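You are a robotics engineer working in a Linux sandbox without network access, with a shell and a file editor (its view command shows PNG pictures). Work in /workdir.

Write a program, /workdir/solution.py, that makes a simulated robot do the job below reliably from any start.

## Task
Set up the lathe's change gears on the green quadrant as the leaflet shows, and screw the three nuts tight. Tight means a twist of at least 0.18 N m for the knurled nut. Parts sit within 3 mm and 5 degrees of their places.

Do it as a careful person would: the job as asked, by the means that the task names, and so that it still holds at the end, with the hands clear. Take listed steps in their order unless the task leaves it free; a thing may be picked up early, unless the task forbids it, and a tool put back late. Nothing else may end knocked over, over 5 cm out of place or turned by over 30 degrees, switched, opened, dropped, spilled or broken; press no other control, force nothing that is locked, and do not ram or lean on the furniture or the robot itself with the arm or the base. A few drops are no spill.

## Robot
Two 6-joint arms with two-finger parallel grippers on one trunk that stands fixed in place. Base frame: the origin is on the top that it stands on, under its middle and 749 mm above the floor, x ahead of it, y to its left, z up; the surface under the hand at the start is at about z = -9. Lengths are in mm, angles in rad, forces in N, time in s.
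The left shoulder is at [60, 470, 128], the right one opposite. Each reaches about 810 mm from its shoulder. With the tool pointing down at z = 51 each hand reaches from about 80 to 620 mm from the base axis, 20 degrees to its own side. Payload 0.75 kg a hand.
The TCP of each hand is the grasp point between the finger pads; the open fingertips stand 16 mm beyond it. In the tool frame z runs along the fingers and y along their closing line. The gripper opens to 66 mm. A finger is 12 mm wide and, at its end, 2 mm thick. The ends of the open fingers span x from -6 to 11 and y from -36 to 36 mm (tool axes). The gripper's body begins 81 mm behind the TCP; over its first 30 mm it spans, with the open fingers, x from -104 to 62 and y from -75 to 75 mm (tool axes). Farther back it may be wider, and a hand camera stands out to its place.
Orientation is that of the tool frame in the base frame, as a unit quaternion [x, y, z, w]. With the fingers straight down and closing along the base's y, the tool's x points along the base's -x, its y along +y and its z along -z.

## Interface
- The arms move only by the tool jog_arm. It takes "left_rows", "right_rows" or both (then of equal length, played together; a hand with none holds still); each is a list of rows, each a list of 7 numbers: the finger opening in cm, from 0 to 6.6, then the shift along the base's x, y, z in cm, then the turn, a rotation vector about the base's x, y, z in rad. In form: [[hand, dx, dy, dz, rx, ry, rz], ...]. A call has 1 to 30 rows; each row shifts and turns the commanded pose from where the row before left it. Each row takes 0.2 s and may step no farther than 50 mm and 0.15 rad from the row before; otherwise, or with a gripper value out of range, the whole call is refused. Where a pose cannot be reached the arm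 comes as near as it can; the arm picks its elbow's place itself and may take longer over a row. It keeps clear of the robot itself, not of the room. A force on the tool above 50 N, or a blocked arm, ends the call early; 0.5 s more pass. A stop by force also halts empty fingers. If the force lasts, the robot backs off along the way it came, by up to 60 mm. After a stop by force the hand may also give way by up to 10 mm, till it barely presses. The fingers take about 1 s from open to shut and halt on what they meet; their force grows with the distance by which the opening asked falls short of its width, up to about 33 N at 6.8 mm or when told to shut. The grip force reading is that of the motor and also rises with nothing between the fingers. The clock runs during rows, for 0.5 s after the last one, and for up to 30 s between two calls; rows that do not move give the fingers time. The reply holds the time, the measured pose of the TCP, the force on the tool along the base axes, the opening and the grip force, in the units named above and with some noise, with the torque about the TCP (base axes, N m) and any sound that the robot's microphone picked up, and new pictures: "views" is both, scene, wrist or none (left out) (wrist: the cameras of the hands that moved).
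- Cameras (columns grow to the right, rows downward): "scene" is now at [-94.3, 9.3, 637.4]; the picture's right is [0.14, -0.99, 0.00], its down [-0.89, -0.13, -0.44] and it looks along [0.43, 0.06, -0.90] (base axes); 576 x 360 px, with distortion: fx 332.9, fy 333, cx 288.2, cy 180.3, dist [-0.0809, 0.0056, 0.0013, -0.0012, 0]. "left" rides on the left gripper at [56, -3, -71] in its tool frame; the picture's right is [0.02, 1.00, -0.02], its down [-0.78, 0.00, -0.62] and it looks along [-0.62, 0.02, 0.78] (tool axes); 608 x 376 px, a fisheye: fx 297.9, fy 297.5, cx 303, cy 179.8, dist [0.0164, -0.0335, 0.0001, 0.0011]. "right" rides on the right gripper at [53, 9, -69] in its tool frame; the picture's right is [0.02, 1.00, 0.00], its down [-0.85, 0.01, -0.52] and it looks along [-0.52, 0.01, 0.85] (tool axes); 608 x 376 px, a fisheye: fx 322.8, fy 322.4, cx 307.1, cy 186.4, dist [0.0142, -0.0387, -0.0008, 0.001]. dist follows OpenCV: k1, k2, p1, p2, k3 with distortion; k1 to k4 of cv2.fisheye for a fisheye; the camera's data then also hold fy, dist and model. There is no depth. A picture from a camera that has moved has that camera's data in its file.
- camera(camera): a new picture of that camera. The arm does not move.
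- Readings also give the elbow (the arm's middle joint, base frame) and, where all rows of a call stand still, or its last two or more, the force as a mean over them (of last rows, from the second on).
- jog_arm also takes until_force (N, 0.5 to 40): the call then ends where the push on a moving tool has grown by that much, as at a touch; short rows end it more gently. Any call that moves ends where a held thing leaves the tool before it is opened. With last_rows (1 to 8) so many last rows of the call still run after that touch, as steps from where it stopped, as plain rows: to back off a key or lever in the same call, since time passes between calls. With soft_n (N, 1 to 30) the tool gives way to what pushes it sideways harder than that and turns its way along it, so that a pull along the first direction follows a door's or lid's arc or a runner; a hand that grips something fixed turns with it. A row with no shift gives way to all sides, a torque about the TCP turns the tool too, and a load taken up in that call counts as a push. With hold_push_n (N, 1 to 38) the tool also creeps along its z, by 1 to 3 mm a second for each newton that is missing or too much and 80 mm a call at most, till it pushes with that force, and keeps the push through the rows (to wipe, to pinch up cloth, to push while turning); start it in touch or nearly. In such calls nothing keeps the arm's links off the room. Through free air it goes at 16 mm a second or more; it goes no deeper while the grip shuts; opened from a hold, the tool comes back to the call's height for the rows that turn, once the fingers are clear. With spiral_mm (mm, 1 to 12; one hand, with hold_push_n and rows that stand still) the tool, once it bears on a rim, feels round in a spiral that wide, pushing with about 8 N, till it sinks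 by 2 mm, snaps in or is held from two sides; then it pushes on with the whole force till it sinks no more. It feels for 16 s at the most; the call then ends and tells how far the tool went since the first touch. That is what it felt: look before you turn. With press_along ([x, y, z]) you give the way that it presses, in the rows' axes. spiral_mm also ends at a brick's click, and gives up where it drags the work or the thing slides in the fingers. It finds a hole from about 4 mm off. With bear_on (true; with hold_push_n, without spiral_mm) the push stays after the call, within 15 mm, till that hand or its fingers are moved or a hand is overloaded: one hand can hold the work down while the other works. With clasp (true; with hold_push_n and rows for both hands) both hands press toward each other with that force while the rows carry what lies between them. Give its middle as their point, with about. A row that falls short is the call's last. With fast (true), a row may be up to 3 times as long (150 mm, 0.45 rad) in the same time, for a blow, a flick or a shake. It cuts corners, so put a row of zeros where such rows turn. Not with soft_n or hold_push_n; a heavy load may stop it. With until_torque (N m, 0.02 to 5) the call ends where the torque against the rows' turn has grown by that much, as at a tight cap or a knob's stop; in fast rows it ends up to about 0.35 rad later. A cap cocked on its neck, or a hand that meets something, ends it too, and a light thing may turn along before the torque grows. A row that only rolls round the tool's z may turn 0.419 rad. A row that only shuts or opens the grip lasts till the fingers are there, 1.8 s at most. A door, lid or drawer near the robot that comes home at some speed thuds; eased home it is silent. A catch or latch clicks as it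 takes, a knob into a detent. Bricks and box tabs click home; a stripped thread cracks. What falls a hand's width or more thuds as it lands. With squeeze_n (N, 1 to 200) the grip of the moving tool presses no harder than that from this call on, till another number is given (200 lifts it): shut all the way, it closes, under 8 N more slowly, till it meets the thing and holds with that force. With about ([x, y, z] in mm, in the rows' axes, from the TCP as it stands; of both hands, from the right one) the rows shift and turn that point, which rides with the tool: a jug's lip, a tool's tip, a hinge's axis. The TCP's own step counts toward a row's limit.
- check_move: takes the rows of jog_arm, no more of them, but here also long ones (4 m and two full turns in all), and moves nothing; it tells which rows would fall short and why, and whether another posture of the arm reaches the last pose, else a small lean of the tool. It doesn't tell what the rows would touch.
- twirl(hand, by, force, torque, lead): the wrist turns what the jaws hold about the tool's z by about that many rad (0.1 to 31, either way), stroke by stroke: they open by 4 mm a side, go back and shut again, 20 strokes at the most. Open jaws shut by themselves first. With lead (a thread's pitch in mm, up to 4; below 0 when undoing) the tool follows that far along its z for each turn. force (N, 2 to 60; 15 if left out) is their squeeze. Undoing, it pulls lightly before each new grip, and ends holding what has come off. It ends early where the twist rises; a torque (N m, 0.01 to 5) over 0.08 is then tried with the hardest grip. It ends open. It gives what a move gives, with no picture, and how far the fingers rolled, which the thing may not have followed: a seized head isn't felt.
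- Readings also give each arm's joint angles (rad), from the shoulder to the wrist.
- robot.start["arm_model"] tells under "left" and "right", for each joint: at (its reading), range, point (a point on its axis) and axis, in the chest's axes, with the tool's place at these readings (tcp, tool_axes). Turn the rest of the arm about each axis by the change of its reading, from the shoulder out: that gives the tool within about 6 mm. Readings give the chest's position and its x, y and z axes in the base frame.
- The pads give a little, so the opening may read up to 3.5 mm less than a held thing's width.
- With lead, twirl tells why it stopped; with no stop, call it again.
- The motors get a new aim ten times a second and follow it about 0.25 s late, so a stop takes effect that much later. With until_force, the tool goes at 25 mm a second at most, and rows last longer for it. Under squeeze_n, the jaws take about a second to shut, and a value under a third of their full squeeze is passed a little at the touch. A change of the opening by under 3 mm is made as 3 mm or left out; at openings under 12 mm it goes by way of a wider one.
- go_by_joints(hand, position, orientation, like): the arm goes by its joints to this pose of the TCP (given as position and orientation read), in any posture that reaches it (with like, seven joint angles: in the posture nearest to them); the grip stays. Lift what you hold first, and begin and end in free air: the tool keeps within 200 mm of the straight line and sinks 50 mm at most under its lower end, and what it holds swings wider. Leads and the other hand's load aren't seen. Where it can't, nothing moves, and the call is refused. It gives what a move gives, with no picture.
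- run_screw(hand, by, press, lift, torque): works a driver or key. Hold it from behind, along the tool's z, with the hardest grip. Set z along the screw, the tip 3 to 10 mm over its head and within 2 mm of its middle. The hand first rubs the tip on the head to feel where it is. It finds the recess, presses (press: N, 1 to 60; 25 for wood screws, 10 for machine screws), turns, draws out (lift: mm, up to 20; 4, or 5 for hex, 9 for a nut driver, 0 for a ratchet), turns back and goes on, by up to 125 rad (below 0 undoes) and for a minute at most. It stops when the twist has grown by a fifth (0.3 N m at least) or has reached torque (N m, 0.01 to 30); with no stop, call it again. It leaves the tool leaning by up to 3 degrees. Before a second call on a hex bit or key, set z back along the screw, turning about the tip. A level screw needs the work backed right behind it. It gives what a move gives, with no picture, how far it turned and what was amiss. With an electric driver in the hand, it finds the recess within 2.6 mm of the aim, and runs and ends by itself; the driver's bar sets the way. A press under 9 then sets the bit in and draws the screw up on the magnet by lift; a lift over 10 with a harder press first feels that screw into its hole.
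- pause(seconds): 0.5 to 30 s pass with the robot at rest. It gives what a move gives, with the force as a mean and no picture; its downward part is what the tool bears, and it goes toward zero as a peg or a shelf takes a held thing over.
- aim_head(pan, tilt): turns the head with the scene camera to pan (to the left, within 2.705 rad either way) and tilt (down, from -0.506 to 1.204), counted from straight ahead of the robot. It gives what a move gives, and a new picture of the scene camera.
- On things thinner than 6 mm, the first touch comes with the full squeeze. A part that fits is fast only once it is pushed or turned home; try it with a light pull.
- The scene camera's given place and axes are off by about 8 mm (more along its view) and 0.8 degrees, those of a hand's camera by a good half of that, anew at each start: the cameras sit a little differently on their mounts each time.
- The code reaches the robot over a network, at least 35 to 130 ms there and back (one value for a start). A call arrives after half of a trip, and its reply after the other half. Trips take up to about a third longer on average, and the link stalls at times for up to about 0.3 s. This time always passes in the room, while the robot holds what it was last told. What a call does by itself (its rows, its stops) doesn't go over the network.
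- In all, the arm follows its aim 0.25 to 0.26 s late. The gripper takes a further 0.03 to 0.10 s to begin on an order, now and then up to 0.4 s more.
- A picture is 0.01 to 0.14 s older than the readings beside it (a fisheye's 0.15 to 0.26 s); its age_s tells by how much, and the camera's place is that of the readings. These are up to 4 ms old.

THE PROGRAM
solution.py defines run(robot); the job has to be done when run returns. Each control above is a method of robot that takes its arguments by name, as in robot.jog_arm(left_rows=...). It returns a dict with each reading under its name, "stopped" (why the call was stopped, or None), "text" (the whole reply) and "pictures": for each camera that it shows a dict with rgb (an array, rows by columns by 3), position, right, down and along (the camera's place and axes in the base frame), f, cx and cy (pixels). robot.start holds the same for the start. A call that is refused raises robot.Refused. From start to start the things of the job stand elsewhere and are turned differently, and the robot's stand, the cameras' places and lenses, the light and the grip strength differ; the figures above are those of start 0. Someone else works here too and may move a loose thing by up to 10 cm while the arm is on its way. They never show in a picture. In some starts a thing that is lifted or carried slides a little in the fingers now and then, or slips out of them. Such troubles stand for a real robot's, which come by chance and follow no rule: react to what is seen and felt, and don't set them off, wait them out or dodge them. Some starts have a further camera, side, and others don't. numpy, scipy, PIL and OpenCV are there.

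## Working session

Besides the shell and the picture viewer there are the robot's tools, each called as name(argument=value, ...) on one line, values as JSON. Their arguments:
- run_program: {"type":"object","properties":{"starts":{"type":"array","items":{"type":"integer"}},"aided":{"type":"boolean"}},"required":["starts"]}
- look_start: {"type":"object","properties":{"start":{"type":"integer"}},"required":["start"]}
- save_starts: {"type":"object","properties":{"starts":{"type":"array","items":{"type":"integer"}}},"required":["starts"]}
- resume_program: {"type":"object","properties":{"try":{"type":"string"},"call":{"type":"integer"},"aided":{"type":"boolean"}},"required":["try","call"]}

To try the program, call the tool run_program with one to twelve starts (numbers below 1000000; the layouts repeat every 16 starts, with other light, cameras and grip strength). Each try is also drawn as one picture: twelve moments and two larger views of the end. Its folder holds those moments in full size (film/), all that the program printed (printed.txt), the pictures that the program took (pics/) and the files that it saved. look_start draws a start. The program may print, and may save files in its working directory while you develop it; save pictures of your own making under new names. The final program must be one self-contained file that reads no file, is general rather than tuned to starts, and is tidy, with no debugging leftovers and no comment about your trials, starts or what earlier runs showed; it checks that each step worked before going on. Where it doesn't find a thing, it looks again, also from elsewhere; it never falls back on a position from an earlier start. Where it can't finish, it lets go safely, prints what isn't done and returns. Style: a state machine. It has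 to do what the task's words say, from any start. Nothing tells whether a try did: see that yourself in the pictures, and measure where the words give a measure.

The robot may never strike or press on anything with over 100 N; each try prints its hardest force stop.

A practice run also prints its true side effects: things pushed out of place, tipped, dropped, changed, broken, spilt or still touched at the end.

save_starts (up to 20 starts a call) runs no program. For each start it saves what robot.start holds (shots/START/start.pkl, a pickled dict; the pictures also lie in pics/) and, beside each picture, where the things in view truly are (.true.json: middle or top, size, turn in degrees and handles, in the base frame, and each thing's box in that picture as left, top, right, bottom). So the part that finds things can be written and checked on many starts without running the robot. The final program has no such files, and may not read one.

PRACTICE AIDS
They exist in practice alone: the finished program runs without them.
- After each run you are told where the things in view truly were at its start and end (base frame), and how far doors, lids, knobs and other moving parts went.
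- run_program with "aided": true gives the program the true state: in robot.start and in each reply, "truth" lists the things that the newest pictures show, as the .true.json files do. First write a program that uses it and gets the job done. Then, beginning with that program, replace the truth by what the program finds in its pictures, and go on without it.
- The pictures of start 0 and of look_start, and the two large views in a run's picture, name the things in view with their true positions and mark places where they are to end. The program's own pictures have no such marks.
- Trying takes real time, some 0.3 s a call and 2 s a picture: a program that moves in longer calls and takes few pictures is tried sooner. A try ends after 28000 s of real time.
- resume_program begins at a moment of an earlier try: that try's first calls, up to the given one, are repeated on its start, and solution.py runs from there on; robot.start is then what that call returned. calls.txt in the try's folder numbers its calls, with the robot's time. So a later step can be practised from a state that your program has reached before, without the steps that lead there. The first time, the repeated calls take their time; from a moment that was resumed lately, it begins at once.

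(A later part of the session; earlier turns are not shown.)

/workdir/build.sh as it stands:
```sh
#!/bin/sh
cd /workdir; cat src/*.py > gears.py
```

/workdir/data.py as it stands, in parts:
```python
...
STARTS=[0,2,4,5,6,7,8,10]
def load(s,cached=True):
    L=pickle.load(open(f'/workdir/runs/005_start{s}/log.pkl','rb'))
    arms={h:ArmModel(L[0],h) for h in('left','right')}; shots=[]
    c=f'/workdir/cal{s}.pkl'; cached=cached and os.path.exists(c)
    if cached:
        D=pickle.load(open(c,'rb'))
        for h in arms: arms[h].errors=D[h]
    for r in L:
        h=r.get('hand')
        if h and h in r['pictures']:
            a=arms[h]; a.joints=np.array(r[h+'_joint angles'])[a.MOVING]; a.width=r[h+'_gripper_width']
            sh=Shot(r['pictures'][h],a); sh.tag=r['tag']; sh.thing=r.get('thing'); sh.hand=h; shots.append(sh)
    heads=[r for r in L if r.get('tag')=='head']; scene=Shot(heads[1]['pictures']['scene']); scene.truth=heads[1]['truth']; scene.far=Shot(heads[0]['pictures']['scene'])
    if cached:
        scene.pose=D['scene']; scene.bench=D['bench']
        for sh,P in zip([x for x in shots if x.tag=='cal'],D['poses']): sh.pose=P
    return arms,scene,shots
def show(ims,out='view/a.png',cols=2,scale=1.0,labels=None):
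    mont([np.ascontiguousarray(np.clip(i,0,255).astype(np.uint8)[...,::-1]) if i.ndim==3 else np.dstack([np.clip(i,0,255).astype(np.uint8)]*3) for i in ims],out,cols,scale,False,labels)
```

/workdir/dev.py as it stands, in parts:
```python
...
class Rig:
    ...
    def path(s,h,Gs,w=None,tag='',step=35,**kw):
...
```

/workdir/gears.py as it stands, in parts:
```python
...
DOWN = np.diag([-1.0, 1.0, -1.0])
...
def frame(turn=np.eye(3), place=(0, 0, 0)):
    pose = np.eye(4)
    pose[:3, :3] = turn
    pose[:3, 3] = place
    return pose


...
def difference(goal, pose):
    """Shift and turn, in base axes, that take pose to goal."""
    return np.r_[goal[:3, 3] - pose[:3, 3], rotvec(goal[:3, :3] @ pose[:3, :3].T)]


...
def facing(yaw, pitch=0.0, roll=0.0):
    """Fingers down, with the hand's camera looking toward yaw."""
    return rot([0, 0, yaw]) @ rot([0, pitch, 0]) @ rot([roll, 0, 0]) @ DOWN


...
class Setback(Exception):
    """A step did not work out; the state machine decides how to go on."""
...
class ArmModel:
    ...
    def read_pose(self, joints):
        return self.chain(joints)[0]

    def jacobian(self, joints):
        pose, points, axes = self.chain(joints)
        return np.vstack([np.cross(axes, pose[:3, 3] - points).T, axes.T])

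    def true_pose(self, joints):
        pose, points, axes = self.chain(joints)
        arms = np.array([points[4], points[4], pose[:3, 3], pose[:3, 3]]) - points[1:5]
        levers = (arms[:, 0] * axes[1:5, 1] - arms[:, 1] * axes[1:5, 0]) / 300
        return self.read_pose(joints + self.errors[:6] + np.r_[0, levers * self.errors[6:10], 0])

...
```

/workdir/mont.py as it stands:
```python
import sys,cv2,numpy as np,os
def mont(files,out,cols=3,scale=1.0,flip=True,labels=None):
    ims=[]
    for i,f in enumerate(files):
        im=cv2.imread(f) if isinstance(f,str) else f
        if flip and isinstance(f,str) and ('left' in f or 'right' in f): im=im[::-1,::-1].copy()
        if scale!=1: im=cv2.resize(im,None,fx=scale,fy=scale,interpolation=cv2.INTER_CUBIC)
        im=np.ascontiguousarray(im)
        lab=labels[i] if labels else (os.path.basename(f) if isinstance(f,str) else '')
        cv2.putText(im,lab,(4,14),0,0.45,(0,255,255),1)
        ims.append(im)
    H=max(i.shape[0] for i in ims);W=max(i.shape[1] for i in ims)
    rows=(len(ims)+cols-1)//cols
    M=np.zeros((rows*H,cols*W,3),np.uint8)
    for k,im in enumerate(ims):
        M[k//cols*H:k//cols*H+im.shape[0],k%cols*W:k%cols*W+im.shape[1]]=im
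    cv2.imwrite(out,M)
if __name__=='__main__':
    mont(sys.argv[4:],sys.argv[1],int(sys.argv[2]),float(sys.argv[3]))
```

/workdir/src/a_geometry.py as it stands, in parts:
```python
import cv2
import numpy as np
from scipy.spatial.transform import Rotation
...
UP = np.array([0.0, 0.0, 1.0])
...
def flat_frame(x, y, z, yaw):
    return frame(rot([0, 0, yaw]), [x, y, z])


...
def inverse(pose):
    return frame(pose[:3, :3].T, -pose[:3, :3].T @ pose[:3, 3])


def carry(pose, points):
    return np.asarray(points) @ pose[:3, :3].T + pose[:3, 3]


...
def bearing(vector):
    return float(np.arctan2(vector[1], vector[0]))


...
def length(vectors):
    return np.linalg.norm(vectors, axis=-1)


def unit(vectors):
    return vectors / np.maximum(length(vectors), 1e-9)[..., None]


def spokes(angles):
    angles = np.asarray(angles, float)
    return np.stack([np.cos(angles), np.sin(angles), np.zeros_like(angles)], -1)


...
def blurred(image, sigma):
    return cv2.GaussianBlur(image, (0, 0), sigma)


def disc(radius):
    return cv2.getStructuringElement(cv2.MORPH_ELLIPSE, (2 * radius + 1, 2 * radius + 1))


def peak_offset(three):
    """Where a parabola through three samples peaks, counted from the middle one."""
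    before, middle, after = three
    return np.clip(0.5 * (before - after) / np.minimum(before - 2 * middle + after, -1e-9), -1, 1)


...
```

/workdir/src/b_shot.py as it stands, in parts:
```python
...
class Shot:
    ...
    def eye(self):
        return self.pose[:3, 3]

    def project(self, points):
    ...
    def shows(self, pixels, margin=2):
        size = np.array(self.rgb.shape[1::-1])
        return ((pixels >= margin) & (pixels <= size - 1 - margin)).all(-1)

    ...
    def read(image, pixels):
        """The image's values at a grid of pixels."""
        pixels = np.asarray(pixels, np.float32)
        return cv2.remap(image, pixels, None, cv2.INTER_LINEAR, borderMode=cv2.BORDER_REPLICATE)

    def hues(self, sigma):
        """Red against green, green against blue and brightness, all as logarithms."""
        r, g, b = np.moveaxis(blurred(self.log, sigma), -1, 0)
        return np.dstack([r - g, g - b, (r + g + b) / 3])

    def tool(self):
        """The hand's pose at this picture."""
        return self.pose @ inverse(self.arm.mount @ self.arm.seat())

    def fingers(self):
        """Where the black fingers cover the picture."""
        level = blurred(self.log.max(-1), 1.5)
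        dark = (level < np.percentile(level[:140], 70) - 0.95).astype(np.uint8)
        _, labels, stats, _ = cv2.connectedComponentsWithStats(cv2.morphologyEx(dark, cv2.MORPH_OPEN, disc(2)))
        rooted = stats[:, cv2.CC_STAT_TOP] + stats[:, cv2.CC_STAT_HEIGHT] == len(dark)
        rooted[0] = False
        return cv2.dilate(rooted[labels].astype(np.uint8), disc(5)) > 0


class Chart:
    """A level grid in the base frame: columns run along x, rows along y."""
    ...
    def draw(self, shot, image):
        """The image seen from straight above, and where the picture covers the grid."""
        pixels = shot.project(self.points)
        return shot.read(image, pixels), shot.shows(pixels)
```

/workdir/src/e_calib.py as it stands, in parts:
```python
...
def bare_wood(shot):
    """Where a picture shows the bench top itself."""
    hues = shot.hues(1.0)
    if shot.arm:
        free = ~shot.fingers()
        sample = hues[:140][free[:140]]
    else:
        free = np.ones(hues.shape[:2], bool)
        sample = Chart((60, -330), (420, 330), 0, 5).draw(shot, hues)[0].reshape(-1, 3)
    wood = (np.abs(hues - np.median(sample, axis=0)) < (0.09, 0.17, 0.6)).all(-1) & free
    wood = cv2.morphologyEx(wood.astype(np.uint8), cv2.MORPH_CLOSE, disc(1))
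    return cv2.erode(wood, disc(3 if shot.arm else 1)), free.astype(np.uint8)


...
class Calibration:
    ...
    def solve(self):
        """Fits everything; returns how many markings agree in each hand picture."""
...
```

View /workdir/view/a.png

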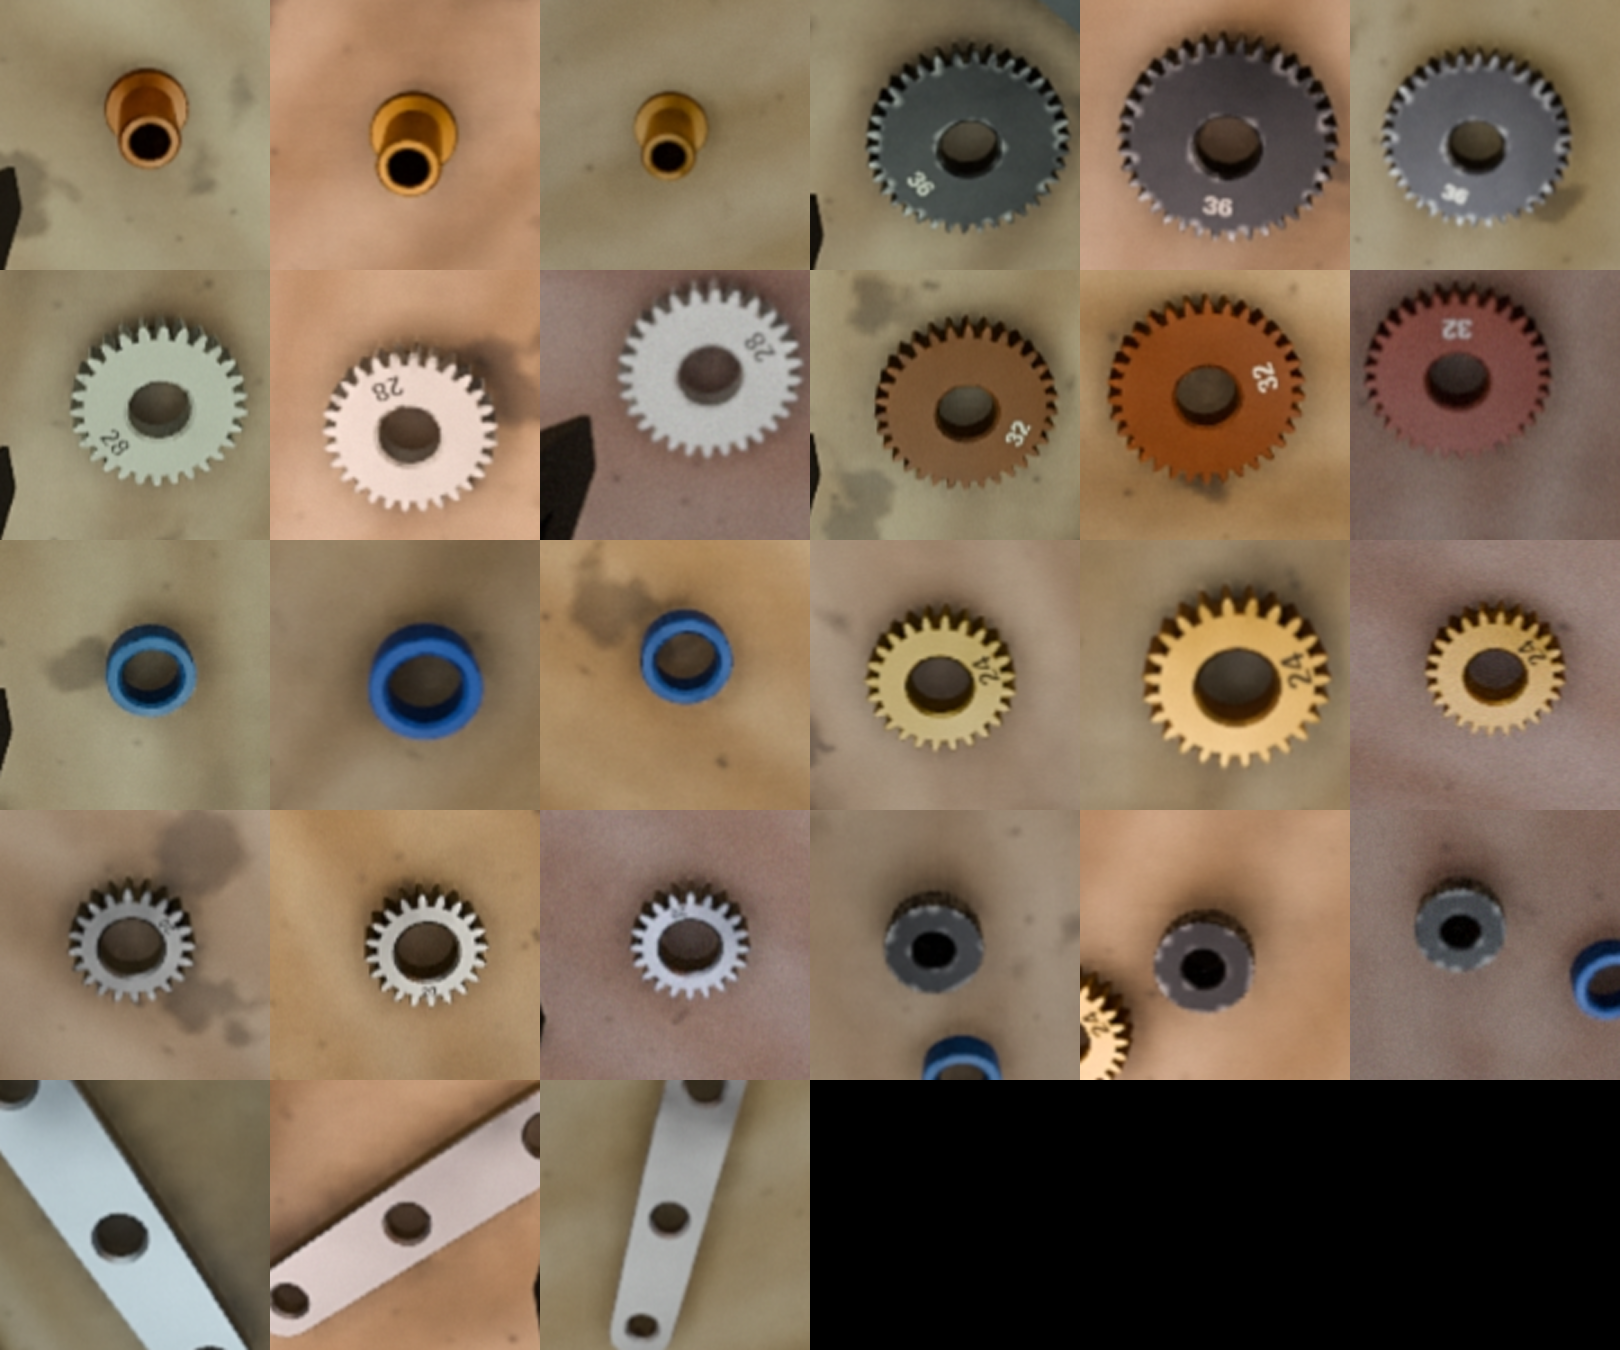

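```bash
cd /workdir && export OMP_NUM_THREADS=1 OPENBLAS_NUM_THREADS=1 && python3 - <<'E'
import re
p='src/b_shot.py'; t=open(p).read()
t=t.replace('''    def fingers(self):
        """Where''','''    @cached_property
    def colours(self):
        """The picture, lightly smoothed, with the fingers' cover as a fourth channel."""
        return np.dstack([blurred(self.rgb.astype(np.float32), 0.6), self.fingers.astype(np.float32)])

    @cached_property
    def fingers(self):
        """Where''')
open(p,'w').write(t)
p='src/a_geometry.py'; t=open(p).read()
t=t.replace('import cv2\n','from functools import cached_property\n\nimport cv2\n',1); open(p,'w').write(t)
p='src/e_calib.py'; t=open(p).read(); t=t.replace('shot.fingers()','shot.fingers'); open(p,'w').write(t)
E
cat > src/f_outline.py <<'E'
# ---------------------------------------------------------------- fitting outlines to pictures

def strokes(points):
    """The short straight pieces of a line through these points."""
    return np.stack([points[:-1], points[1:]], 1)


def arc(centre, radius, middle=0.0, span=2 * np.pi, pace=1.5):
    count = max(int(radius * span / pace), 3)
    return strokes(np.asarray(centre) + radius * spokes(middle + np.linspace(-span, span, count + 1) / 2))


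def line(start, end, pace=2.0):
    return strokes(np.linspace(start, end, max(int(length(np.subtract(end, start)) / pace), 1) + 1))


def outline(holes=(), edges=()):
    """Strokes that run anticlockwise round what they bound, and which of them are darker inside."""
    pieces = np.concatenate([*holes, *edges])
    return pieces, np.arange(len(pieces)) < sum(map(len, holes))


def across(shot, pieces):
    """Middles, directions and outward normals of strokes in a picture."""
    pixels = shot.project(pieces)
    along = pixels[..., 1, :] - pixels[..., 0, :]
    return pixels.mean(-2), along, unit(along[..., ::-1] * [-1, 1])


def contrast(inner, outer, hollow):
    """How clear an edge between two colours is."""
    step = (outer - inner)[..., :3]
    strength = np.where(hollow, np.maximum(step.sum(-1), 0) / 1.7, length(step))
    return strength * (inner[..., 3] + outer[..., 3] < 0.5)


def search_outline(shot, pieces, hollow, shifts):
    """The share of an outline that lies on edges of the picture, for each of these shifts."""
    middles, _, normals = across(shot, pieces + shifts[:, None, None])
    inner, outer = (shot.read(shot.colours, middles + side * normals) for side in (-1.5, 1.5))
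    level = (inner + outer)[..., :3].mean(-1) + 40
    return (np.tanh(contrast(inner, outer, hollow) / (0.25 * level)) * shot.shows(middles)).mean(-1)


def nearest_edges(shot, pieces, hollow, reach):
    """For each stroke the picture's edge near it: its pixel, its normal and how clear it is."""
    middles, along, normals = across(shot, pieces)
    offsets = np.arange(-reach - 1.5, reach + 1.6, 0.5)
    pixels = middles[:, None] + offsets[:, None] * normals[:, None]
    profiles = sum(shot.read(shot.colours, pixels + t * along[:, None]) for t in (-0.33, 0, 0.33)) / 3
    strength = contrast(profiles[:, :-4], profiles[:, 4:], hollow[:, None])
    middle = strength[:, 1:-1]
    peaks = middle * ((middle >= strength[:, :-2]) & (middle > strength[:, 2:]))
    peaks *= (strength[:, :-2] > 0) & (strength[:, 2:] > 0)
    best, rows = (np.sqrt(peaks) / (1 + (offsets[3:-3] / reach) ** 2)).argmax(1), np.arange(len(pieces))
    offset = offsets[3 + best] + 0.5 * peak_offset([strength[rows, best + k] for k in range(3)])
    clear = np.clip((peaks[rows, best] - 6) / 20, 0, 1) * shot.shows(middles, 4)
    return middles + offset[:, None] * normals, normals, clear


def fit_outline(shots, shape, guess, spread, reaches=(4, 2, 1.5)):
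    """The values near guess with which shape(values, eye) lies best on the pictures' edges,
    and the share of the outline that then does."""
    guess, spread = np.array(guess, float), np.array(spread, float)
    steps, identity = np.zeros(len(guess)), np.eye(len(guess))
    for reach in reaches:
        misses, slopes, weights = [], [], []
        for shot in shots:
            pieces, hollow = shape(guess + steps * spread, shot.eye)
            found, normals, clear = nearest_edges(shot, pieces, hollow, reach)
            moved = [shape(guess + (steps + 1e-3 * row) * spread, shot.eye)[0] for row in identity]
            apart = ((shot.project(np.array([pieces, *moved])).mean(2) - found) * normals).sum(-1)
            misses.append(apart[0])
            slopes.append((apart[1:] - apart[0]).T / 1e-3)
            weights.append(clear)
        miss, slope, clear = (np.concatenate(table) for table in (misses, slopes, weights))
        for tolerance in np.geomspace(reach, 0.4 * reach, 4):
            weighted = slope.T * (clear / (1 + (miss / tolerance) ** 2) ** 2 / tolerance ** 2)
            step = -np.linalg.solve(weighted @ slope + identity, weighted @ miss + steps)
            steps, miss = steps + step, miss + slope @ step
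    return guess + steps * spread, float(np.mean(np.sqrt(clear) * (np.abs(miss) < 0.7)))


E
./build.sh; cat > t_q.py <<'E'
from data import *
import sys,warnings; warnings.simplefilter('ignore')
def rough(scene,cal):
    ch=Chart((120,-300),(420,300),scene.bench+30,2); h,_=ch.draw(scene,scene.hues(.5))
    Q=ch.points.reshape(-1,3)[blurred(h[...,0],20).argmin()]
    ch=Chart(Q[:2]-125,Q[:2]+125,scene.bench+30,1.); A=[]
    for sh in cal:
        d,k=ch.draw(sh,np.dstack([sh.hues(.7),sh.fingers.astype(np.float32)])); d[~k|(d[...,3]>0)]=np.nan; A.append(d[...,:3])
    H=np.nan_to_num(np.nanmedian(A,0)); ref=np.median(H[110:140,110:140].reshape(-1,3),0)
    m=(np.abs(H-ref)[...,:2]<(.12,.1)).all(-1).astype(np.uint8); m=cv2.morphologyEx(m,cv2.MORPH_OPEN,disc(2))
    c=max(cv2.findContours(m,cv2.RETR_EXTERNAL,cv2.CHAIN_APPROX_NONE)[0],key=cv2.contourArea); hull=cv2.fillConvexPoly(m*0,cv2.convexHull(c),1)
    mid=ch.points[hull>0].mean(0); dot=ch.points.reshape(-1,3)[(blurred(H[...,0],3)*hull).argmax()]
    u=unit(mid-dot); return mid+6*u,bearing(u),length(mid-dot)
def fixed_arc(c,r,mid,span,n): return strokes(np.asarray(c)+r*spokes(mid+np.linspace(-span,span,n+1)/2))
def shape(v,eye):
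    x,y,z,yaw,sp,u1,r1,u2,r2,ud,rd,h,rt,rs=v; P=flat_frame(x,y,z,yaw); e=carry(inverse(P),eye)
    a=np.arccos((r1-r2)/(u2-u1)); E=[fixed_arc([u2,0,0],r2,0,2*a,20),fixed_arc([u1,0,0],r1,np.pi,2*(np.pi-a),30)]
    E+=[strokes(np.linspace(E[0][-1,1],E[1][0,0],30)),strokes(np.linspace(E[1][-1,1],E[0][0,0],30)),fixed_arc([ud,0,0],rd,0,6.283,20)]
    for k in(-1,0,1):
        c=np.array([k*sp,0,0]); b=bearing(e-c)
        E+=[fixed_arc(c+h*UP,rt,0,6.283,20),fixed_arc(c,rs,b,3,10)]
        for sg in(1,-1):
            f=c+rs*spokes(b+sg*np.arccos(min(rs/length((e-c)[:2]),1))); E.append(strokes(np.linspace(f,f+(h-3)*UP,12)))
    S,ho=outline(edges=E); return carry(P,S),ho
if __name__=='__main__':
  ims=[]
  for s in STARTS:
    arms,scene,shots=load(s); cal=[x for x in shots if x.tag=='cal']; cal=cal[4:9]+cal[14:19]
    B,yaw,d=rough(scene,cal); k=d/65
    g=np.r_[B,yaw,np.array([42,-48,32,54,22,-71,5.5,42,4,5])*k]
    v,f=fit_outline(cal,shape,g,[3,3,3,.05,2,3,2,3,2,3,.5,3,.3,.3],(6,4,3,2,1.5,1.5))
    print(s,'d %.1f'%d,(v-g)[:4],'plate %.1f'%(v[2]-scene.bench),'s %.3f'%(v[4]/42),v[5:]*42/v[4],'%.2f'%f)
E
python3 t_q.py
```

```text
0 d 65.1 [ 0.22  1.31 -0.39  0.01] plate 29.6 s 0.991 [-48.5   32.95  56.31  20.82 -71.06   5.55  41.41   3.82   4.92] 0.71
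2 d 70.0 [ 0.53 -0.95  1.94  0.01] plate 31.9 s 1.069 [-48.07  33.1   56.88  20.58 -71.02   5.59  41.58   3.77   4.88] 0.69
4 d 62.3 [ 0.52 -1.07 -0.5   0.01] plate 29.5 s 0.981 [-48.58  32.9   56.73  20.69 -70.94   5.61  41.5    3.78   4.9 ] 0.73
5 d 64.3 [ 1.38  3.77 -2.    0.02] plate 28.0 s 0.935 [-48.12  32.87  64.34  19.83 -71.03   5.51  41.48   3.84   4.82] 0.71
6 d 63.8 [-1.76  1.78 -1.04 -0.02] plate 29.0 s 0.966 [-48.62  32.73  57.01  20.64 -70.91   5.58  41.69   3.78   4.9 ] 0.78
7 d 64.5 [ 1.4   3.04 -1.63  0.03] plate 28.4 s 0.957 [-48.17  32.95  56.6   20.82 -70.97   5.55  41.39   3.8    4.86] 0.73
8 d 63.3 [-0.57 -0.96 -0.48 -0.01] plate 29.5 s 0.992 [-48.23  32.7   56.45  20.84 -70.95   5.58  41.46   3.8    4.88] 0.75
10 d 67.7 [ 1.3   1.98 -0.96  0.01] plate 29.0 s 1.052 [-48.12  30.16  56.3   20.18 -68.72   5.21  38.34   3.55   4.44] 0.41
```

```bash
cd /workdir && export OMP_NUM_THREADS=1 OPENBLAS_NUM_THREADS=1
cat > src/g_quadrant.py <<'E'
# ---------------------------------------------------------------- the quadrant

class Quadrant:
    """The green plate. Its frame lies at the foot of the middle stud, x pointing away from the red dot.
    All its lengths, and those of the parts, are nominal ones that are multiplied by its scale."""

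    PLATE, STUD, SPACING = 30.0, 41.5, 42.0

    def __init__(self, shots, near, bench):
        middle, yaw = self.rough(shots, near, bench)
        fits = [fit_outline(shots, self.shape, [*middle[:2], bench + self.PLATE * scale, yaw, scale],
                            [4, 4, 2, 0.05, 0.04], (6, 4, 3, 2, 1.5, 1.5)) for scale in (0.93, 1.0, 1.07)]
        values, share = max(fits, key=lambda fit: fit[1])
        if share < 0.5:
            raise Setback("the quadrant was not found")
        self.pose, self.yaw, self.scale = flat_frame(*values[:4]), values[3], values[4]

    @classmethod
    def spot(cls, scene, bench):
        """The middle of the greenest patch that the scene camera sees."""
        chart = Chart((100, -320), (430, 320), bench + cls.PLATE, 2)
        hues = chart.draw(scene, scene.hues(0.5))[0]
        hues -= np.median(hues, axis=(0, 1))
        green = (hues[..., 0] < -0.25) & (hues[..., 1] > -0.3) & (hues[..., 2] < -0.2)
        return chart.points.reshape(-1, 3)[blurred(green.astype(np.float32), 16).argmax()].astype(float)

    def rough(self, shots, near, bench):
        chart = Chart(near[:2] - 125, near[:2] + 125, bench + self.PLATE, 1.0)
        layers = []
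        for shot in shots:
            drawn, known = chart.draw(shot, np.dstack([shot.hues(0.7), shot.colours[..., 3]]))
            layers.append(np.ma.masked_array(drawn[..., :2], np.dstack([~known | (drawn[..., 3] > 0)] * 2)))
        hues = np.ma.median(np.ma.stack(layers), axis=0).filled(0)
        green = (np.abs(hues - np.median(hues[110:140, 110:140], axis=(0, 1))) < (0.12, 0.1)).all(-1)
        green = cv2.morphologyEx(green.astype(np.uint8), cv2.MORPH_OPEN, disc(2))
        contours = cv2.findContours(green, cv2.RETR_EXTERNAL, cv2.CHAIN_APPROX_NONE)[0]
        if not contours:
            raise Setback("the quadrant was not found")
        plate = cv2.fillConvexPoly(0 * green, cv2.convexHull(max(contours, key=cv2.contourArea)), 1) > 0
        middle = chart.points[plate].mean(0, dtype=float)
        away = unit(middle - chart.points[plate][blurred(hues[..., 0], 3)[plate].argmax()])
        return middle + 6 * away, bearing(away)

    def shape(self, values, eye):
        pose, scale = flat_frame(*values[:4]), values[4]
        eye = carry(inverse(pose), eye) / scale
        narrow, wide = arc([56.6, 0, 0], 20.7, 0, 2.908, 3), arc([-48.3, 0, 0], 32.9, np.pi, 3.375, 3)
        edges = [narrow, wide, line(narrow[-1, 1], wide[0, 0], 4), line(wide[-1, 1], narrow[0, 0], 4),
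                 arc([-71, 0, 0], 5.55)]
        for stud in (-1, 0, 1):
            foot = np.array([stud * self.SPACING, 0, 0])
            toward = bearing(eye - foot)
            edges += [arc(foot + self.STUD * UP, 3.8, pace=1), arc(foot, 4.9, toward, 3)]
            for side in (-1.5, 1.5):
                flank = foot + 4.9 * spokes(toward + side)
                edges.append(line(flank, flank + (self.STUD - 3) * UP, 3))
        pieces, hollow = outline(edges=edges)
        return carry(pose, pieces * scale), hollow

    def point(self, stud, height=0.0):
        """A point on a stud's axis."""
        return carry(self.pose, self.scale * np.array([stud * self.SPACING, 0, height]))


E
./build.sh; cat > t_q.py <<'E'
from data import *
for s in STARTS:
    arms,scene,shots=load(s); cal=[x for x in shots if x.tag=='cal']; cal=cal[4:9]+cal[14:19]
    t=time.time(); n=Quadrant.spot(scene,scene.bench); q=Quadrant(cal,n,scene.bench)
    v=[*q.pose[:3,3],q.yaw,q.scale]
    print(s,n,np.array(v),'%.3f'%q.scale,'dz %.2f'%(v[2]-scene.bench-30*q.scale),'t %.1f'%(time.time()-t),fit_outline(cal,q.shape,v,[1e-6]*5,(1.5,))[1])
    print('   per view',np.array([fit_outline([c],q.shape,v,[2,2,2,.02,1e-6])[0]-v for c in cal]).std(0)*[1,1,1,1e3,1])
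    D=pickle.load(open(f'cal{s}.pkl','rb')); D['quadrant']=v; pickle.dump(D,open(f'cal{s}.pkl','wb'))
E
python3 t_q.py; python3 - <<'E'
p='/workdir/data.py'; t=open(p).read()
t=t.replace("scene.bench=D['bench']\n","scene.bench=D['bench']\n        if 'quadrant' in D:\n            v=D['quadrant']; q=scene.quadrant=Quadrant.__new__(Quadrant); q.pose,q.yaw,q.scale=flat_frame(*v[:4]),v[3],v[4]\n")
open(p,'w').write(t)
E
```

```text
0 [228.    24.    20.09] [235.97  17.28  19.64  -1.32   0.99] 0.991 dz -0.18 t 0.9 0.7104747891426086
   per view [0.25 0.23 0.27 1.66 0.  ]
2 [250.   -76.    24.51] [254.86 -85.32  26.52  -1.69   1.07] 1.069 dz -0.04 t 0.8 0.697810709476471
   per view [0.24 0.32 0.37 1.99 0.  ]
4 [196.   -40.    30.82] [202.83 -47.35  30.35  -1.54   0.98] 0.981 dz 0.09 t 0.8 0.7290371656417847
   per view [0.18 0.3  0.3  0.88 0.  ]
5 [298.   116.    31.28] [296.04  99.62  29.28  -1.62   0.93] 0.935 dz -0.03 t 0.8 0.7426256537437439
   per view [0.25 0.21 0.55 0.88 0.  ]
6 [228.    46.    25.72] [234.2   40.47  24.81  -1.47   0.97] 0.966 dz 0.11 t 0.9 0.779109537601471
   per view [0.14 0.24 0.21 1.39 0.  ]
7 [284.    48.    25.95] [292.72  49.3   24.3   -1.39   0.96] 0.956 dz -0.34 t 0.9 0.7272595763206482
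   per view [0.19 0.23 0.41 2.26 0.  ]
8 [262.   -46.    27.55] [264.07 -40.25  27.08  -1.62   0.99] 0.992 dz -0.22 t 0.9 0.7371726632118225
   per view [0.19 0.2  0.3  1.31 0.  ]
10 [280.   -36.    28.53] [285.5  -24.44  27.63  -1.4    0.97] 0.971 dz -0.04 t 0.9 0.7583162188529968
   per view [0.19 0.22 0.25 1.67 0.  ]
```

```bash
cd /workdir && export OMP_NUM_THREADS=1 OPENBLAS_NUM_THREADS=1 && cat > t1.py <<'E'
from data import *
def farc(c,r,mid=0,span=6.2832,n=30): return strokes(np.asarray(c)+r*spokes(mid+np.linspace(-span,span,n+1)/2))
G={'gear bush':(24,5.6,8),'spacer collar':(10,8.5,12),'knurled nut':(14,5.5,12.3),'iron change gear':(10,8.5,0),'steel change gear':(10,8.5,0),'brass change gear':(10,8.5,0),'fibre change gear':(10,8.5,0),'tie bar':(8,6,0)}
R={};IM={}
for s in STARTS:
    arms,scene,shots=load(s); k=scene.quadrant.scale
    for sh in shots:
        if not sh.tag.startswith('near') or sh.thing['name'] not in G: continue
        n=sh.thing['name']; h,rb,ro=G[n]; z=scene.bench+h*k
        def shape(v,eye):
            c=np.r_[v[:2],z]; E=[farc(c,v[3]*k)] if ro else []
            if 'bush' in n: E.append(farc(np.r_[v[:2],scene.bench+v[5]*k],v[4]*k,bearing(eye-c),4))
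            return outline([farc(c,v[2]*k)],E)
        g=np.r_[sh.thing['centre'][:2],rb,ro,12,3]; sf=Chart((-15,-15),(15,15),0,.7).points.reshape(-1,3)
        sc=search_outline(sh,*shape(g,sh.eye),sf); g[:2]+=sf[sc.argmax(),:2]
        v,f=fit_outline([sh],shape,g,[2,2,.7,.7,.7,1],(3,2,1.5,1.5)); R.setdefault(n,[]).append(np.r_[v[2:],f,sc.max()])
        ch=Chart((-30,-30),(30,30),0,.15); P=carry(flat_frame(*v[:2],z,bearing(sh.eye[:2]-v[:2])),ch.points*k)
        im=cv2.remap(sh.rgb,sh.project(P).astype(np.float32),None,cv2.INTER_CUBIC)
        for x in range(-30,30,5): cv2.circle(im,(200,int(200+x/.15)),1,(0,255,0),-1); cv2.circle(im,(int(200+x/.15),200),1,(0,255,0),-1)
        IM.setdefault(n,[]).append(im)
for n,v in R.items(): print(n,len(v),np.median(v,0),np.std(v,0),np.min(v,0)[-2:])
show([v[1] for v in IM.values()],cols=4)
E
python3 t1.py
```

```text
gear bush 14 [ 5.26  7.37 11.56  2.75  0.91  0.8 ] [0.09 0.35 0.42 0.68 0.1  0.04] [0.67 0.71]
iron change gear 4 [ 8.85  0.   12.    3.    0.89  0.86] [0.25 0.   0.   0.   0.05 0.05] [0.83 0.82]
fibre change gear 6 [ 8.77  0.   12.    3.    0.94  0.91] [0.24 0.   0.   0.   0.1  0.03] [0.77 0.85]
spacer collar 8 [ 8.93 11.89 12.    3.    0.89  0.88] [0.2  0.09 0.   0.   0.04 0.01] [0.83 0.86]
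brass change gear 3 [ 9.    0.   12.    3.    0.97  0.99] [0.04 0.   0.   0.   0.06 0.  ] [0.87 0.98]
steel change gear 6 [ 8.95  0.   12.    3.    0.9   0.99] [0.2  0.   0.   0.   0.11 0.03] [0.67 0.92]
knurled nut 12 [ 5.37 12.32 12.    3.    0.85  0.84] [0.09 0.12 0.   0.   0.05 0.04] [0.76 0.78]
tie bar 3 [ 6.23  0.   12.    3.    1.    0.97] [0.35 0.   0.   0.   0.16 0.01] [0.67 0.97]
```

View /workdir/view/a.png

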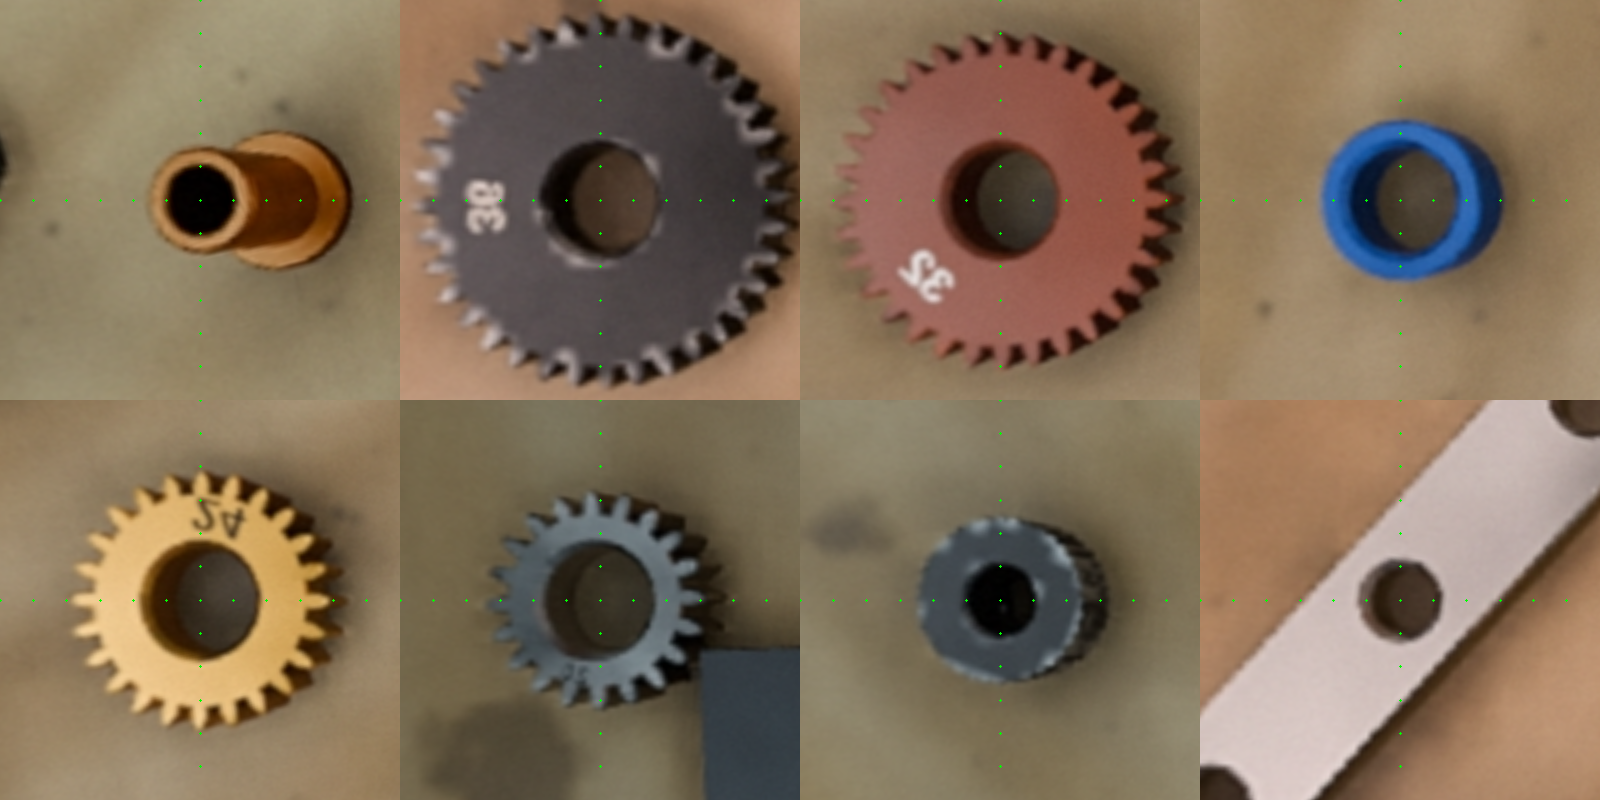

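```bash
cd /workdir && export OMP_NUM_THREADS=1 OPENBLAS_NUM_THREADS=1
cat > t1.py <<'E'
from data import *
ims=[];ims2=[]
for s in STARTS:
    arms,scene,shots=load(s); cal=[x for x in shots if x.tag=='cal']
    for h in arms:
        S=[x for x in cal if x.hand==h]; sh=S[0]; im=np.percentile([x.rgb for x in S],65,axis=0).astype(np.float32)
        x,z=np.meshgrid(np.arange(-15,15,.15),np.arange(25,-20,-.15))
        for sg in(-1,1):
            P=carry(sh.tool(),np.dstack([x,x*0+sg*sh.width/2,z])); d=255*(sh.read(im,sh.project(P))/255)**.5
            for xx in(-6,0,6):
                for zz in(16,0,-16): cv2.circle(d,(int((xx+15)/.15),int((25-zz)/.15)),2,(0,255,0),-1)
            ims.append(d)
show(ims,cols=8)
E
python3 t1.py
```

```text
(no output)
```

View /workdir/view/a.png

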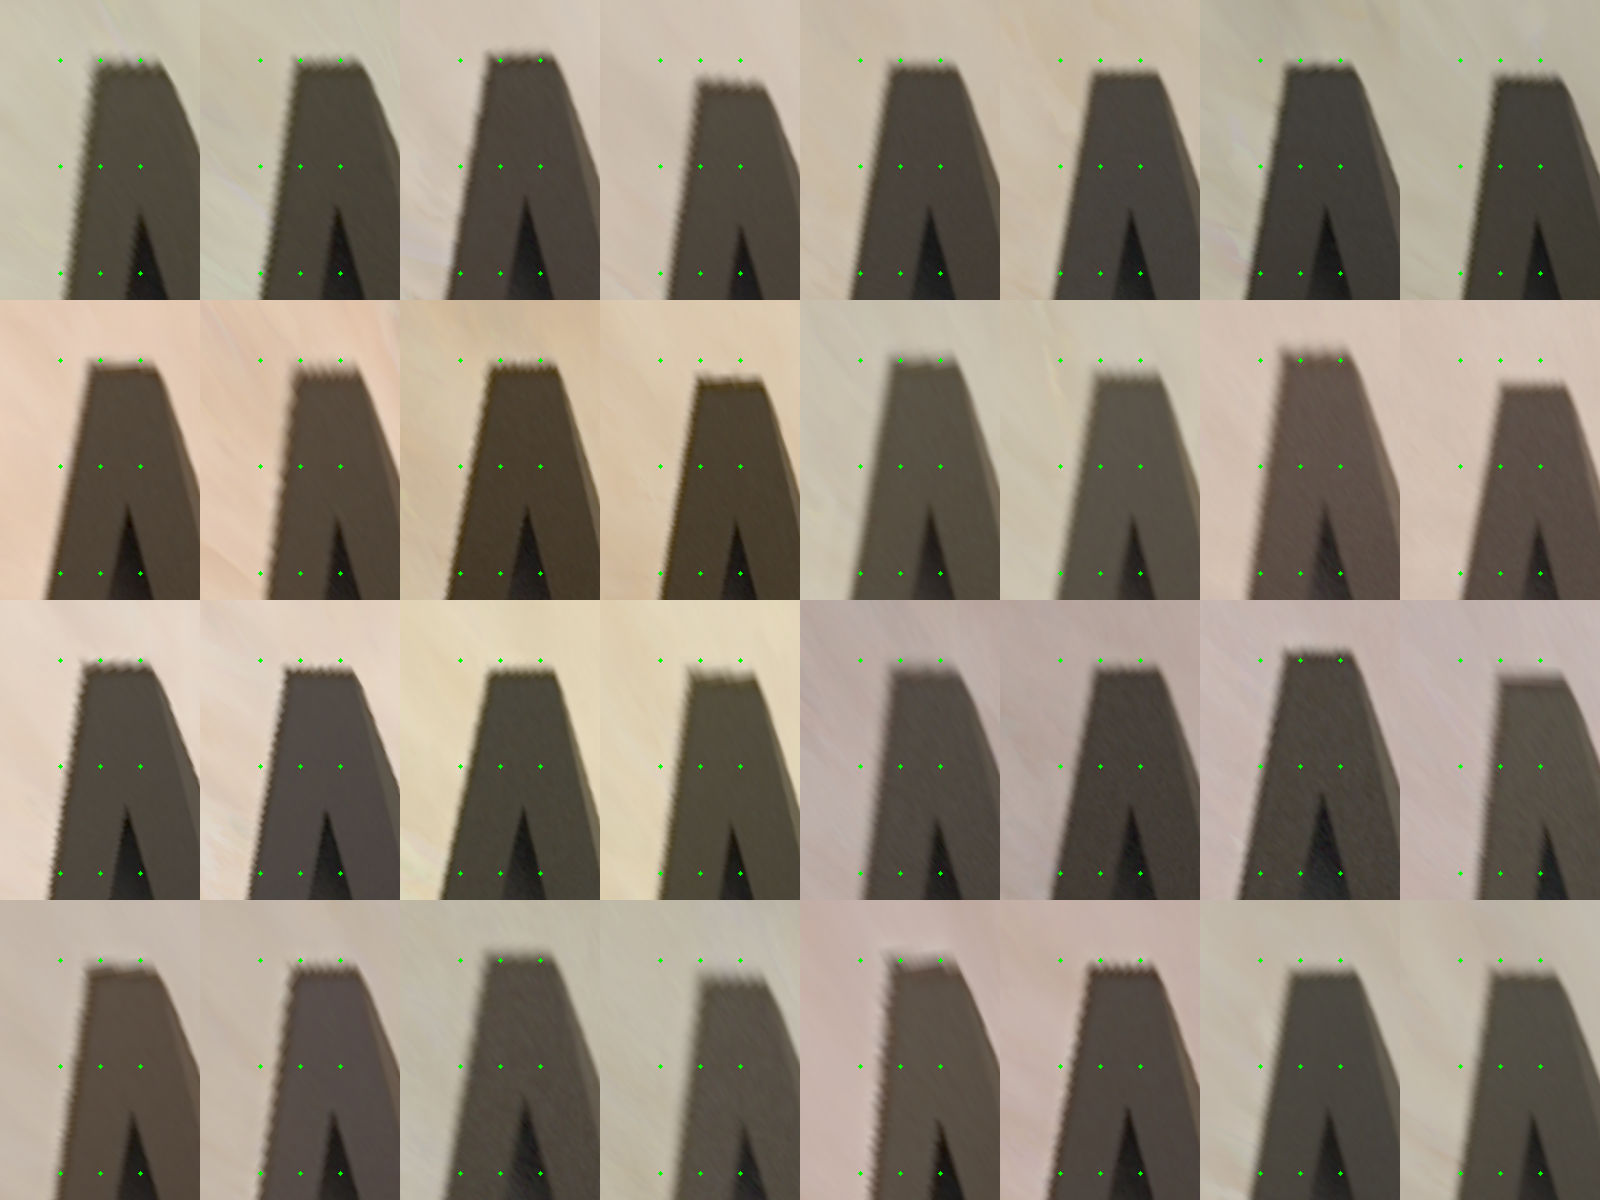

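```bash
cd /workdir && export OMP_NUM_THREADS=1 OPENBLAS_NUM_THREADS=1 && cat > t1.py <<'E'
from data import *
for s in (0,2,6):
    arms,scene,shots=load(s)
    for a in arms.values():
        I=inverse(a.tool); p=carry(I,a.points[5]); ax=I[:3,:3]@a.axes[5]; print(p,ax*1e3,p-ax*p[2]/ax[2], carry(I,a.points[4]))
print(a.limits.T); print(a.points,a.axes)
L=pickle.load(open('runs/005_start0/log.pkl','rb')); r=L[8]; print({k:v for k,v in r.items() if k not in('pictures','truth','cmd')})
E
python3 t1.py
```

```text
[ -0.05   0.08 -95.02] [   -0.83    -0.02 -1000.  ] [0.03 0.09 0.  ] [  -0.07    0.03 -199.75]
[  0.05  -0.02 -95.02] [   0.78   -0.02 1000.  ] [ 0.13 -0.02  0.  ] [  -0.06   -0.01 -199.75]
[  0.05   0.04 -94.92] [   -0.8     -0.01 -1000.  ] [0.13 0.04 0.  ] [  -0.11    0.1  -199.74]
[  0.03   0.03 -95.02] [   0.8   -0.  1000. ] [0.11 0.03 0.  ] [  -0.06    0.08 -199.74]
[ -0.03   0.08 -95.02] [   -0.77     0.03 -1000.  ] [0.04 0.07 0.  ] [  -0.1     0.06 -199.74]
[  0.02   0.06 -95.03] [   0.71   -0.08 1000.  ] [0.09 0.05 0.  ] [  -0.05    0.   -199.77]
[[-3.05 -1.82  0.03 -3.05 -1.83 -3.05]
 [ 3.05  1.22  3.11  3.05  2.2   3.05]]
[[  60.1 -470.    80. ]
 [  60.1 -470.   128. ]
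 [ 159.6 -272.3  339.1]
 [ 245.6 -101.6  398.2]
 [ 288.5  -16.3  427.7]
 [ 287.2  -18.6  323. ]] [[ 0.    0.    1.  ]
 [-0.89  0.45  0.  ]
 [-0.89  0.45  0.  ]
 [ 0.43  0.85  0.3 ]
 [-0.89  0.45  0.  ]
 [-0.01 -0.02 -1.  ]]
{'stopped': None, 'text': "clock: 26.8\nleft_position: [238.9, 166.8, 150.1]\nleft_orientation: [0.922, 0.356, 0.138, -0.061]\nleft_force: [-1.9, 2.7, -0.7]\nleft_mean force: [-0.85, 2.66, -0.28]\nleft_ft_torque: [-0.04, 0.02, 0.04]\nleft_gripper_width: 65.9\nleft_finger_force: 0.0\nleft_joint angles: [1.194, 0.079, 0.0, 1.768, -0.281, 1.426, -1.152]\nleft_elbow: [91.0, 393.0, 422.0]\nright_position: [280.3, -468.9, 264.2]\nright_orientation: [0.002, 1.0, 0.0, -0.008]\nright_force: [2.4, 0.4, 2.0]\nright_mean force: [2.11, 0.91, 1.6]\nright_ft_torque: [-0.01, 0.05, -0.04]\nright_gripper_width: 65.9\nright_finger_force: 0.1\nright_joint angles: [0.007, -0.44, 0.0, 1.88, 0.0, 1.717, 0.009]\nright_elbow: [-14.0, -469.9, 425.0]\nleft joints allow a turn about the tool's z of: [1.745, -4.189]\nchest position: [-0.0, 0.2, 128.0]\nchest axes: [[1.0, 0.0, 0.0], [0.0, 1.0, 0.0], [0.0, 0.0, 1.0]]\nhead pan, tilt: [-0.002, 1.148]", 'clock': 26.8, 'left_position': [238.9, 166.8, 150.1], 'left_orientation': [0.922, 0.356, 0.138, -0.061], 'left_force': [-1.9, 2.7, -0.7], 'left_mean force': [-0.85, 2.66, -0.28], 'left_ft_torque': [-0.04, 0.02, 0.04], 'left_gripper_width': 65.9, 'left_finger_force': 0.0, 'left_joint angles': [1.194, 0.079, 0.0, 1.768, -0.281, 1.426, -1.152], 'left_elbow': [91.0, 393.0, 422.0], 'right_position': [280.3, -468.9, 264.2], 'right_orientation': [0.002, 1.0, 0.0, -0.008], 'right_force': [2.4, 0.4, 2.0], 'right_mean force': [2.11, 0.91, 1.6], 'right_ft_torque': [-0.01, 0.05, -0.04], 'right_gripper_width': 65.9, 'right_finger_force': 0.1, 'right_joint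 angles': [0.007, -0.44, 0.0, 1.88, 0.0, 1.717, 0.009], 'right_elbow': [-14.0, -469.9, 425.0], "left joints allow a turn about the tool's z of": [1.745, -4.189], 'chest position': [-0.0, 0.2, 128.0], 'chest axes': [[1.0, 0.0, 0.0], [0.0, 1.0, 0.0], [0.0, 0.0, 1.0]], 'head pan, tilt': [-0.002, 1.148], 'hand': 'left', 'tag': 'cal'}
```

```bash
cd /workdir && export OMP_NUM_THREADS=1 OPENBLAS_NUM_THREADS=1
cat > src/d_arm.py <<'E'
# ---------------------------------------------------------------- moving an arm

class Arm(ArmModel):
    """Moves one arm. Its aim, the commanded joint angles, runs ahead of the soft joints."""

    OPEN = 66.0

    def __init__(self, robot, hand):
        super().__init__(robot.start, hand)
        self.robot, self.hand, self.opening = robot, hand, self.OPEN
        self.note(robot.start)
        self.aim = self.joints
        self.way, self.slack = np.zeros(6), np.zeros(6)

    def note(self, reply):
        """Takes in a reply; the finely read position sharpens the rounded joint angles."""
        joints = np.array(reply[f"{self.hand}_joint angles"])[self.MOVING]
        slope, miss = self.jacobian(joints)[:3], reply[f"{self.hand}_position"] - self.read_pose(joints)[:3, 3]
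        self.joints = joints + slope.T @ np.linalg.solve(slope @ slope.T + 3000 * np.eye(3), miss)
        self.width = reply[f"{self.hand}_gripper_width"]
        self.reply = reply
        return reply

    @property
    def pose(self):
        return self.true_pose(self.joints)

    def rows(self, poses):
        steps = [difference(b, a) / (10, 10, 10, 1, 1, 1) for a, b in zip([self.read_pose(self.aim), *poses], poses)]
        return {f"{self.hand}_rows": [[self.opening / 10, *map(float, step)] for step in steps]}

    def between(self, first, last, pace):
        """Poses on the straight line between two aims, easing in and out."""
        ends = [self.read_pose(aim)[:3, 3] for aim in (first, last)]
        count = int(max(length(ends[1] - ends[0]), 250 * np.abs(last - first)[[0, 3, 4, 5]].sum()) / pace) + 1
        shares = (1 - np.cos(np.linspace(0, np.pi, count + 1)[1:])) / 2
        return [frame(self.read_pose(first + t * (last - first))[:3, :3], ends[0] + t * (ends[1] - ends[0]))
                for t in shares]

    def play(self, *aims, rest=0, pace=20, **options):
        """Leads the aim through these joint angles, then stands still for some rows."""
        poses = [pose for a, b in zip([self.aim, *aims], aims) for pose in self.between(a, b, pace)]
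        aim = aims[-1] if aims else self.aim
        (name, rows), = self.rows(poses + [self.read_pose(aim)] * rest).items()
        before, self.aim = self.joints, aim
        while rows:
            batch, rows = rows[:30], rows[30:]
            reply = self.note(self.robot.jog_arm(**{name: batch}, **({} if rows else options)))
            if reply["stopped"] or any("out of reach" in key for key in reply):
                self.aim = self.joints
                raise Setback(f"the {self.hand} arm was stopped: {reply['stopped'] or 'out of reach'}")
        return reply


E
./build.sh; cat > solution.py <<'E'
import sys; sys.path.insert(0,'/workdir')
from gears import *
import pickle
np.set_printoptions(precision=1,suppress=True,linewidth=200)
def run(robot):
    arms=[Arm(robot,h) for h in('right','left')]; log=[]
    park=lambda a:a.solve(frame(DOWN,[280,470*a.side,260]))
    for a in arms: a.play(park(a))
    for a in arms:
        for X in ((250,130*a.side,130),(260,-40*a.side,130)):
            q=a.solve(frame(facing(0),X)); a.play(q)
            A=np.array([14,26,26,12,16,12])*1e-3; rec=[]
            a.play(q-A)
            for k in [*range(-9,11),*range(9,-11,-1)]:
                a.play(q+A*k/10); rec.append((a.aim-q,a.joints-q))
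            big=[]
            for k in (1,-1,1,-1):
                a.play(q+A*k,pace=4); big.append(a.aim-a.joints)
            print(a.hand,X,'slack',(big[0]-big[1])*500,(big[2]-big[3])*500,'sag',(big[0]+big[1])*500)
            log.append(np.array(rec))
        a.play(park(a))
    pickle.dump(log,open('sweep.pkl','wb'))
E
```

```text
(no output)
```

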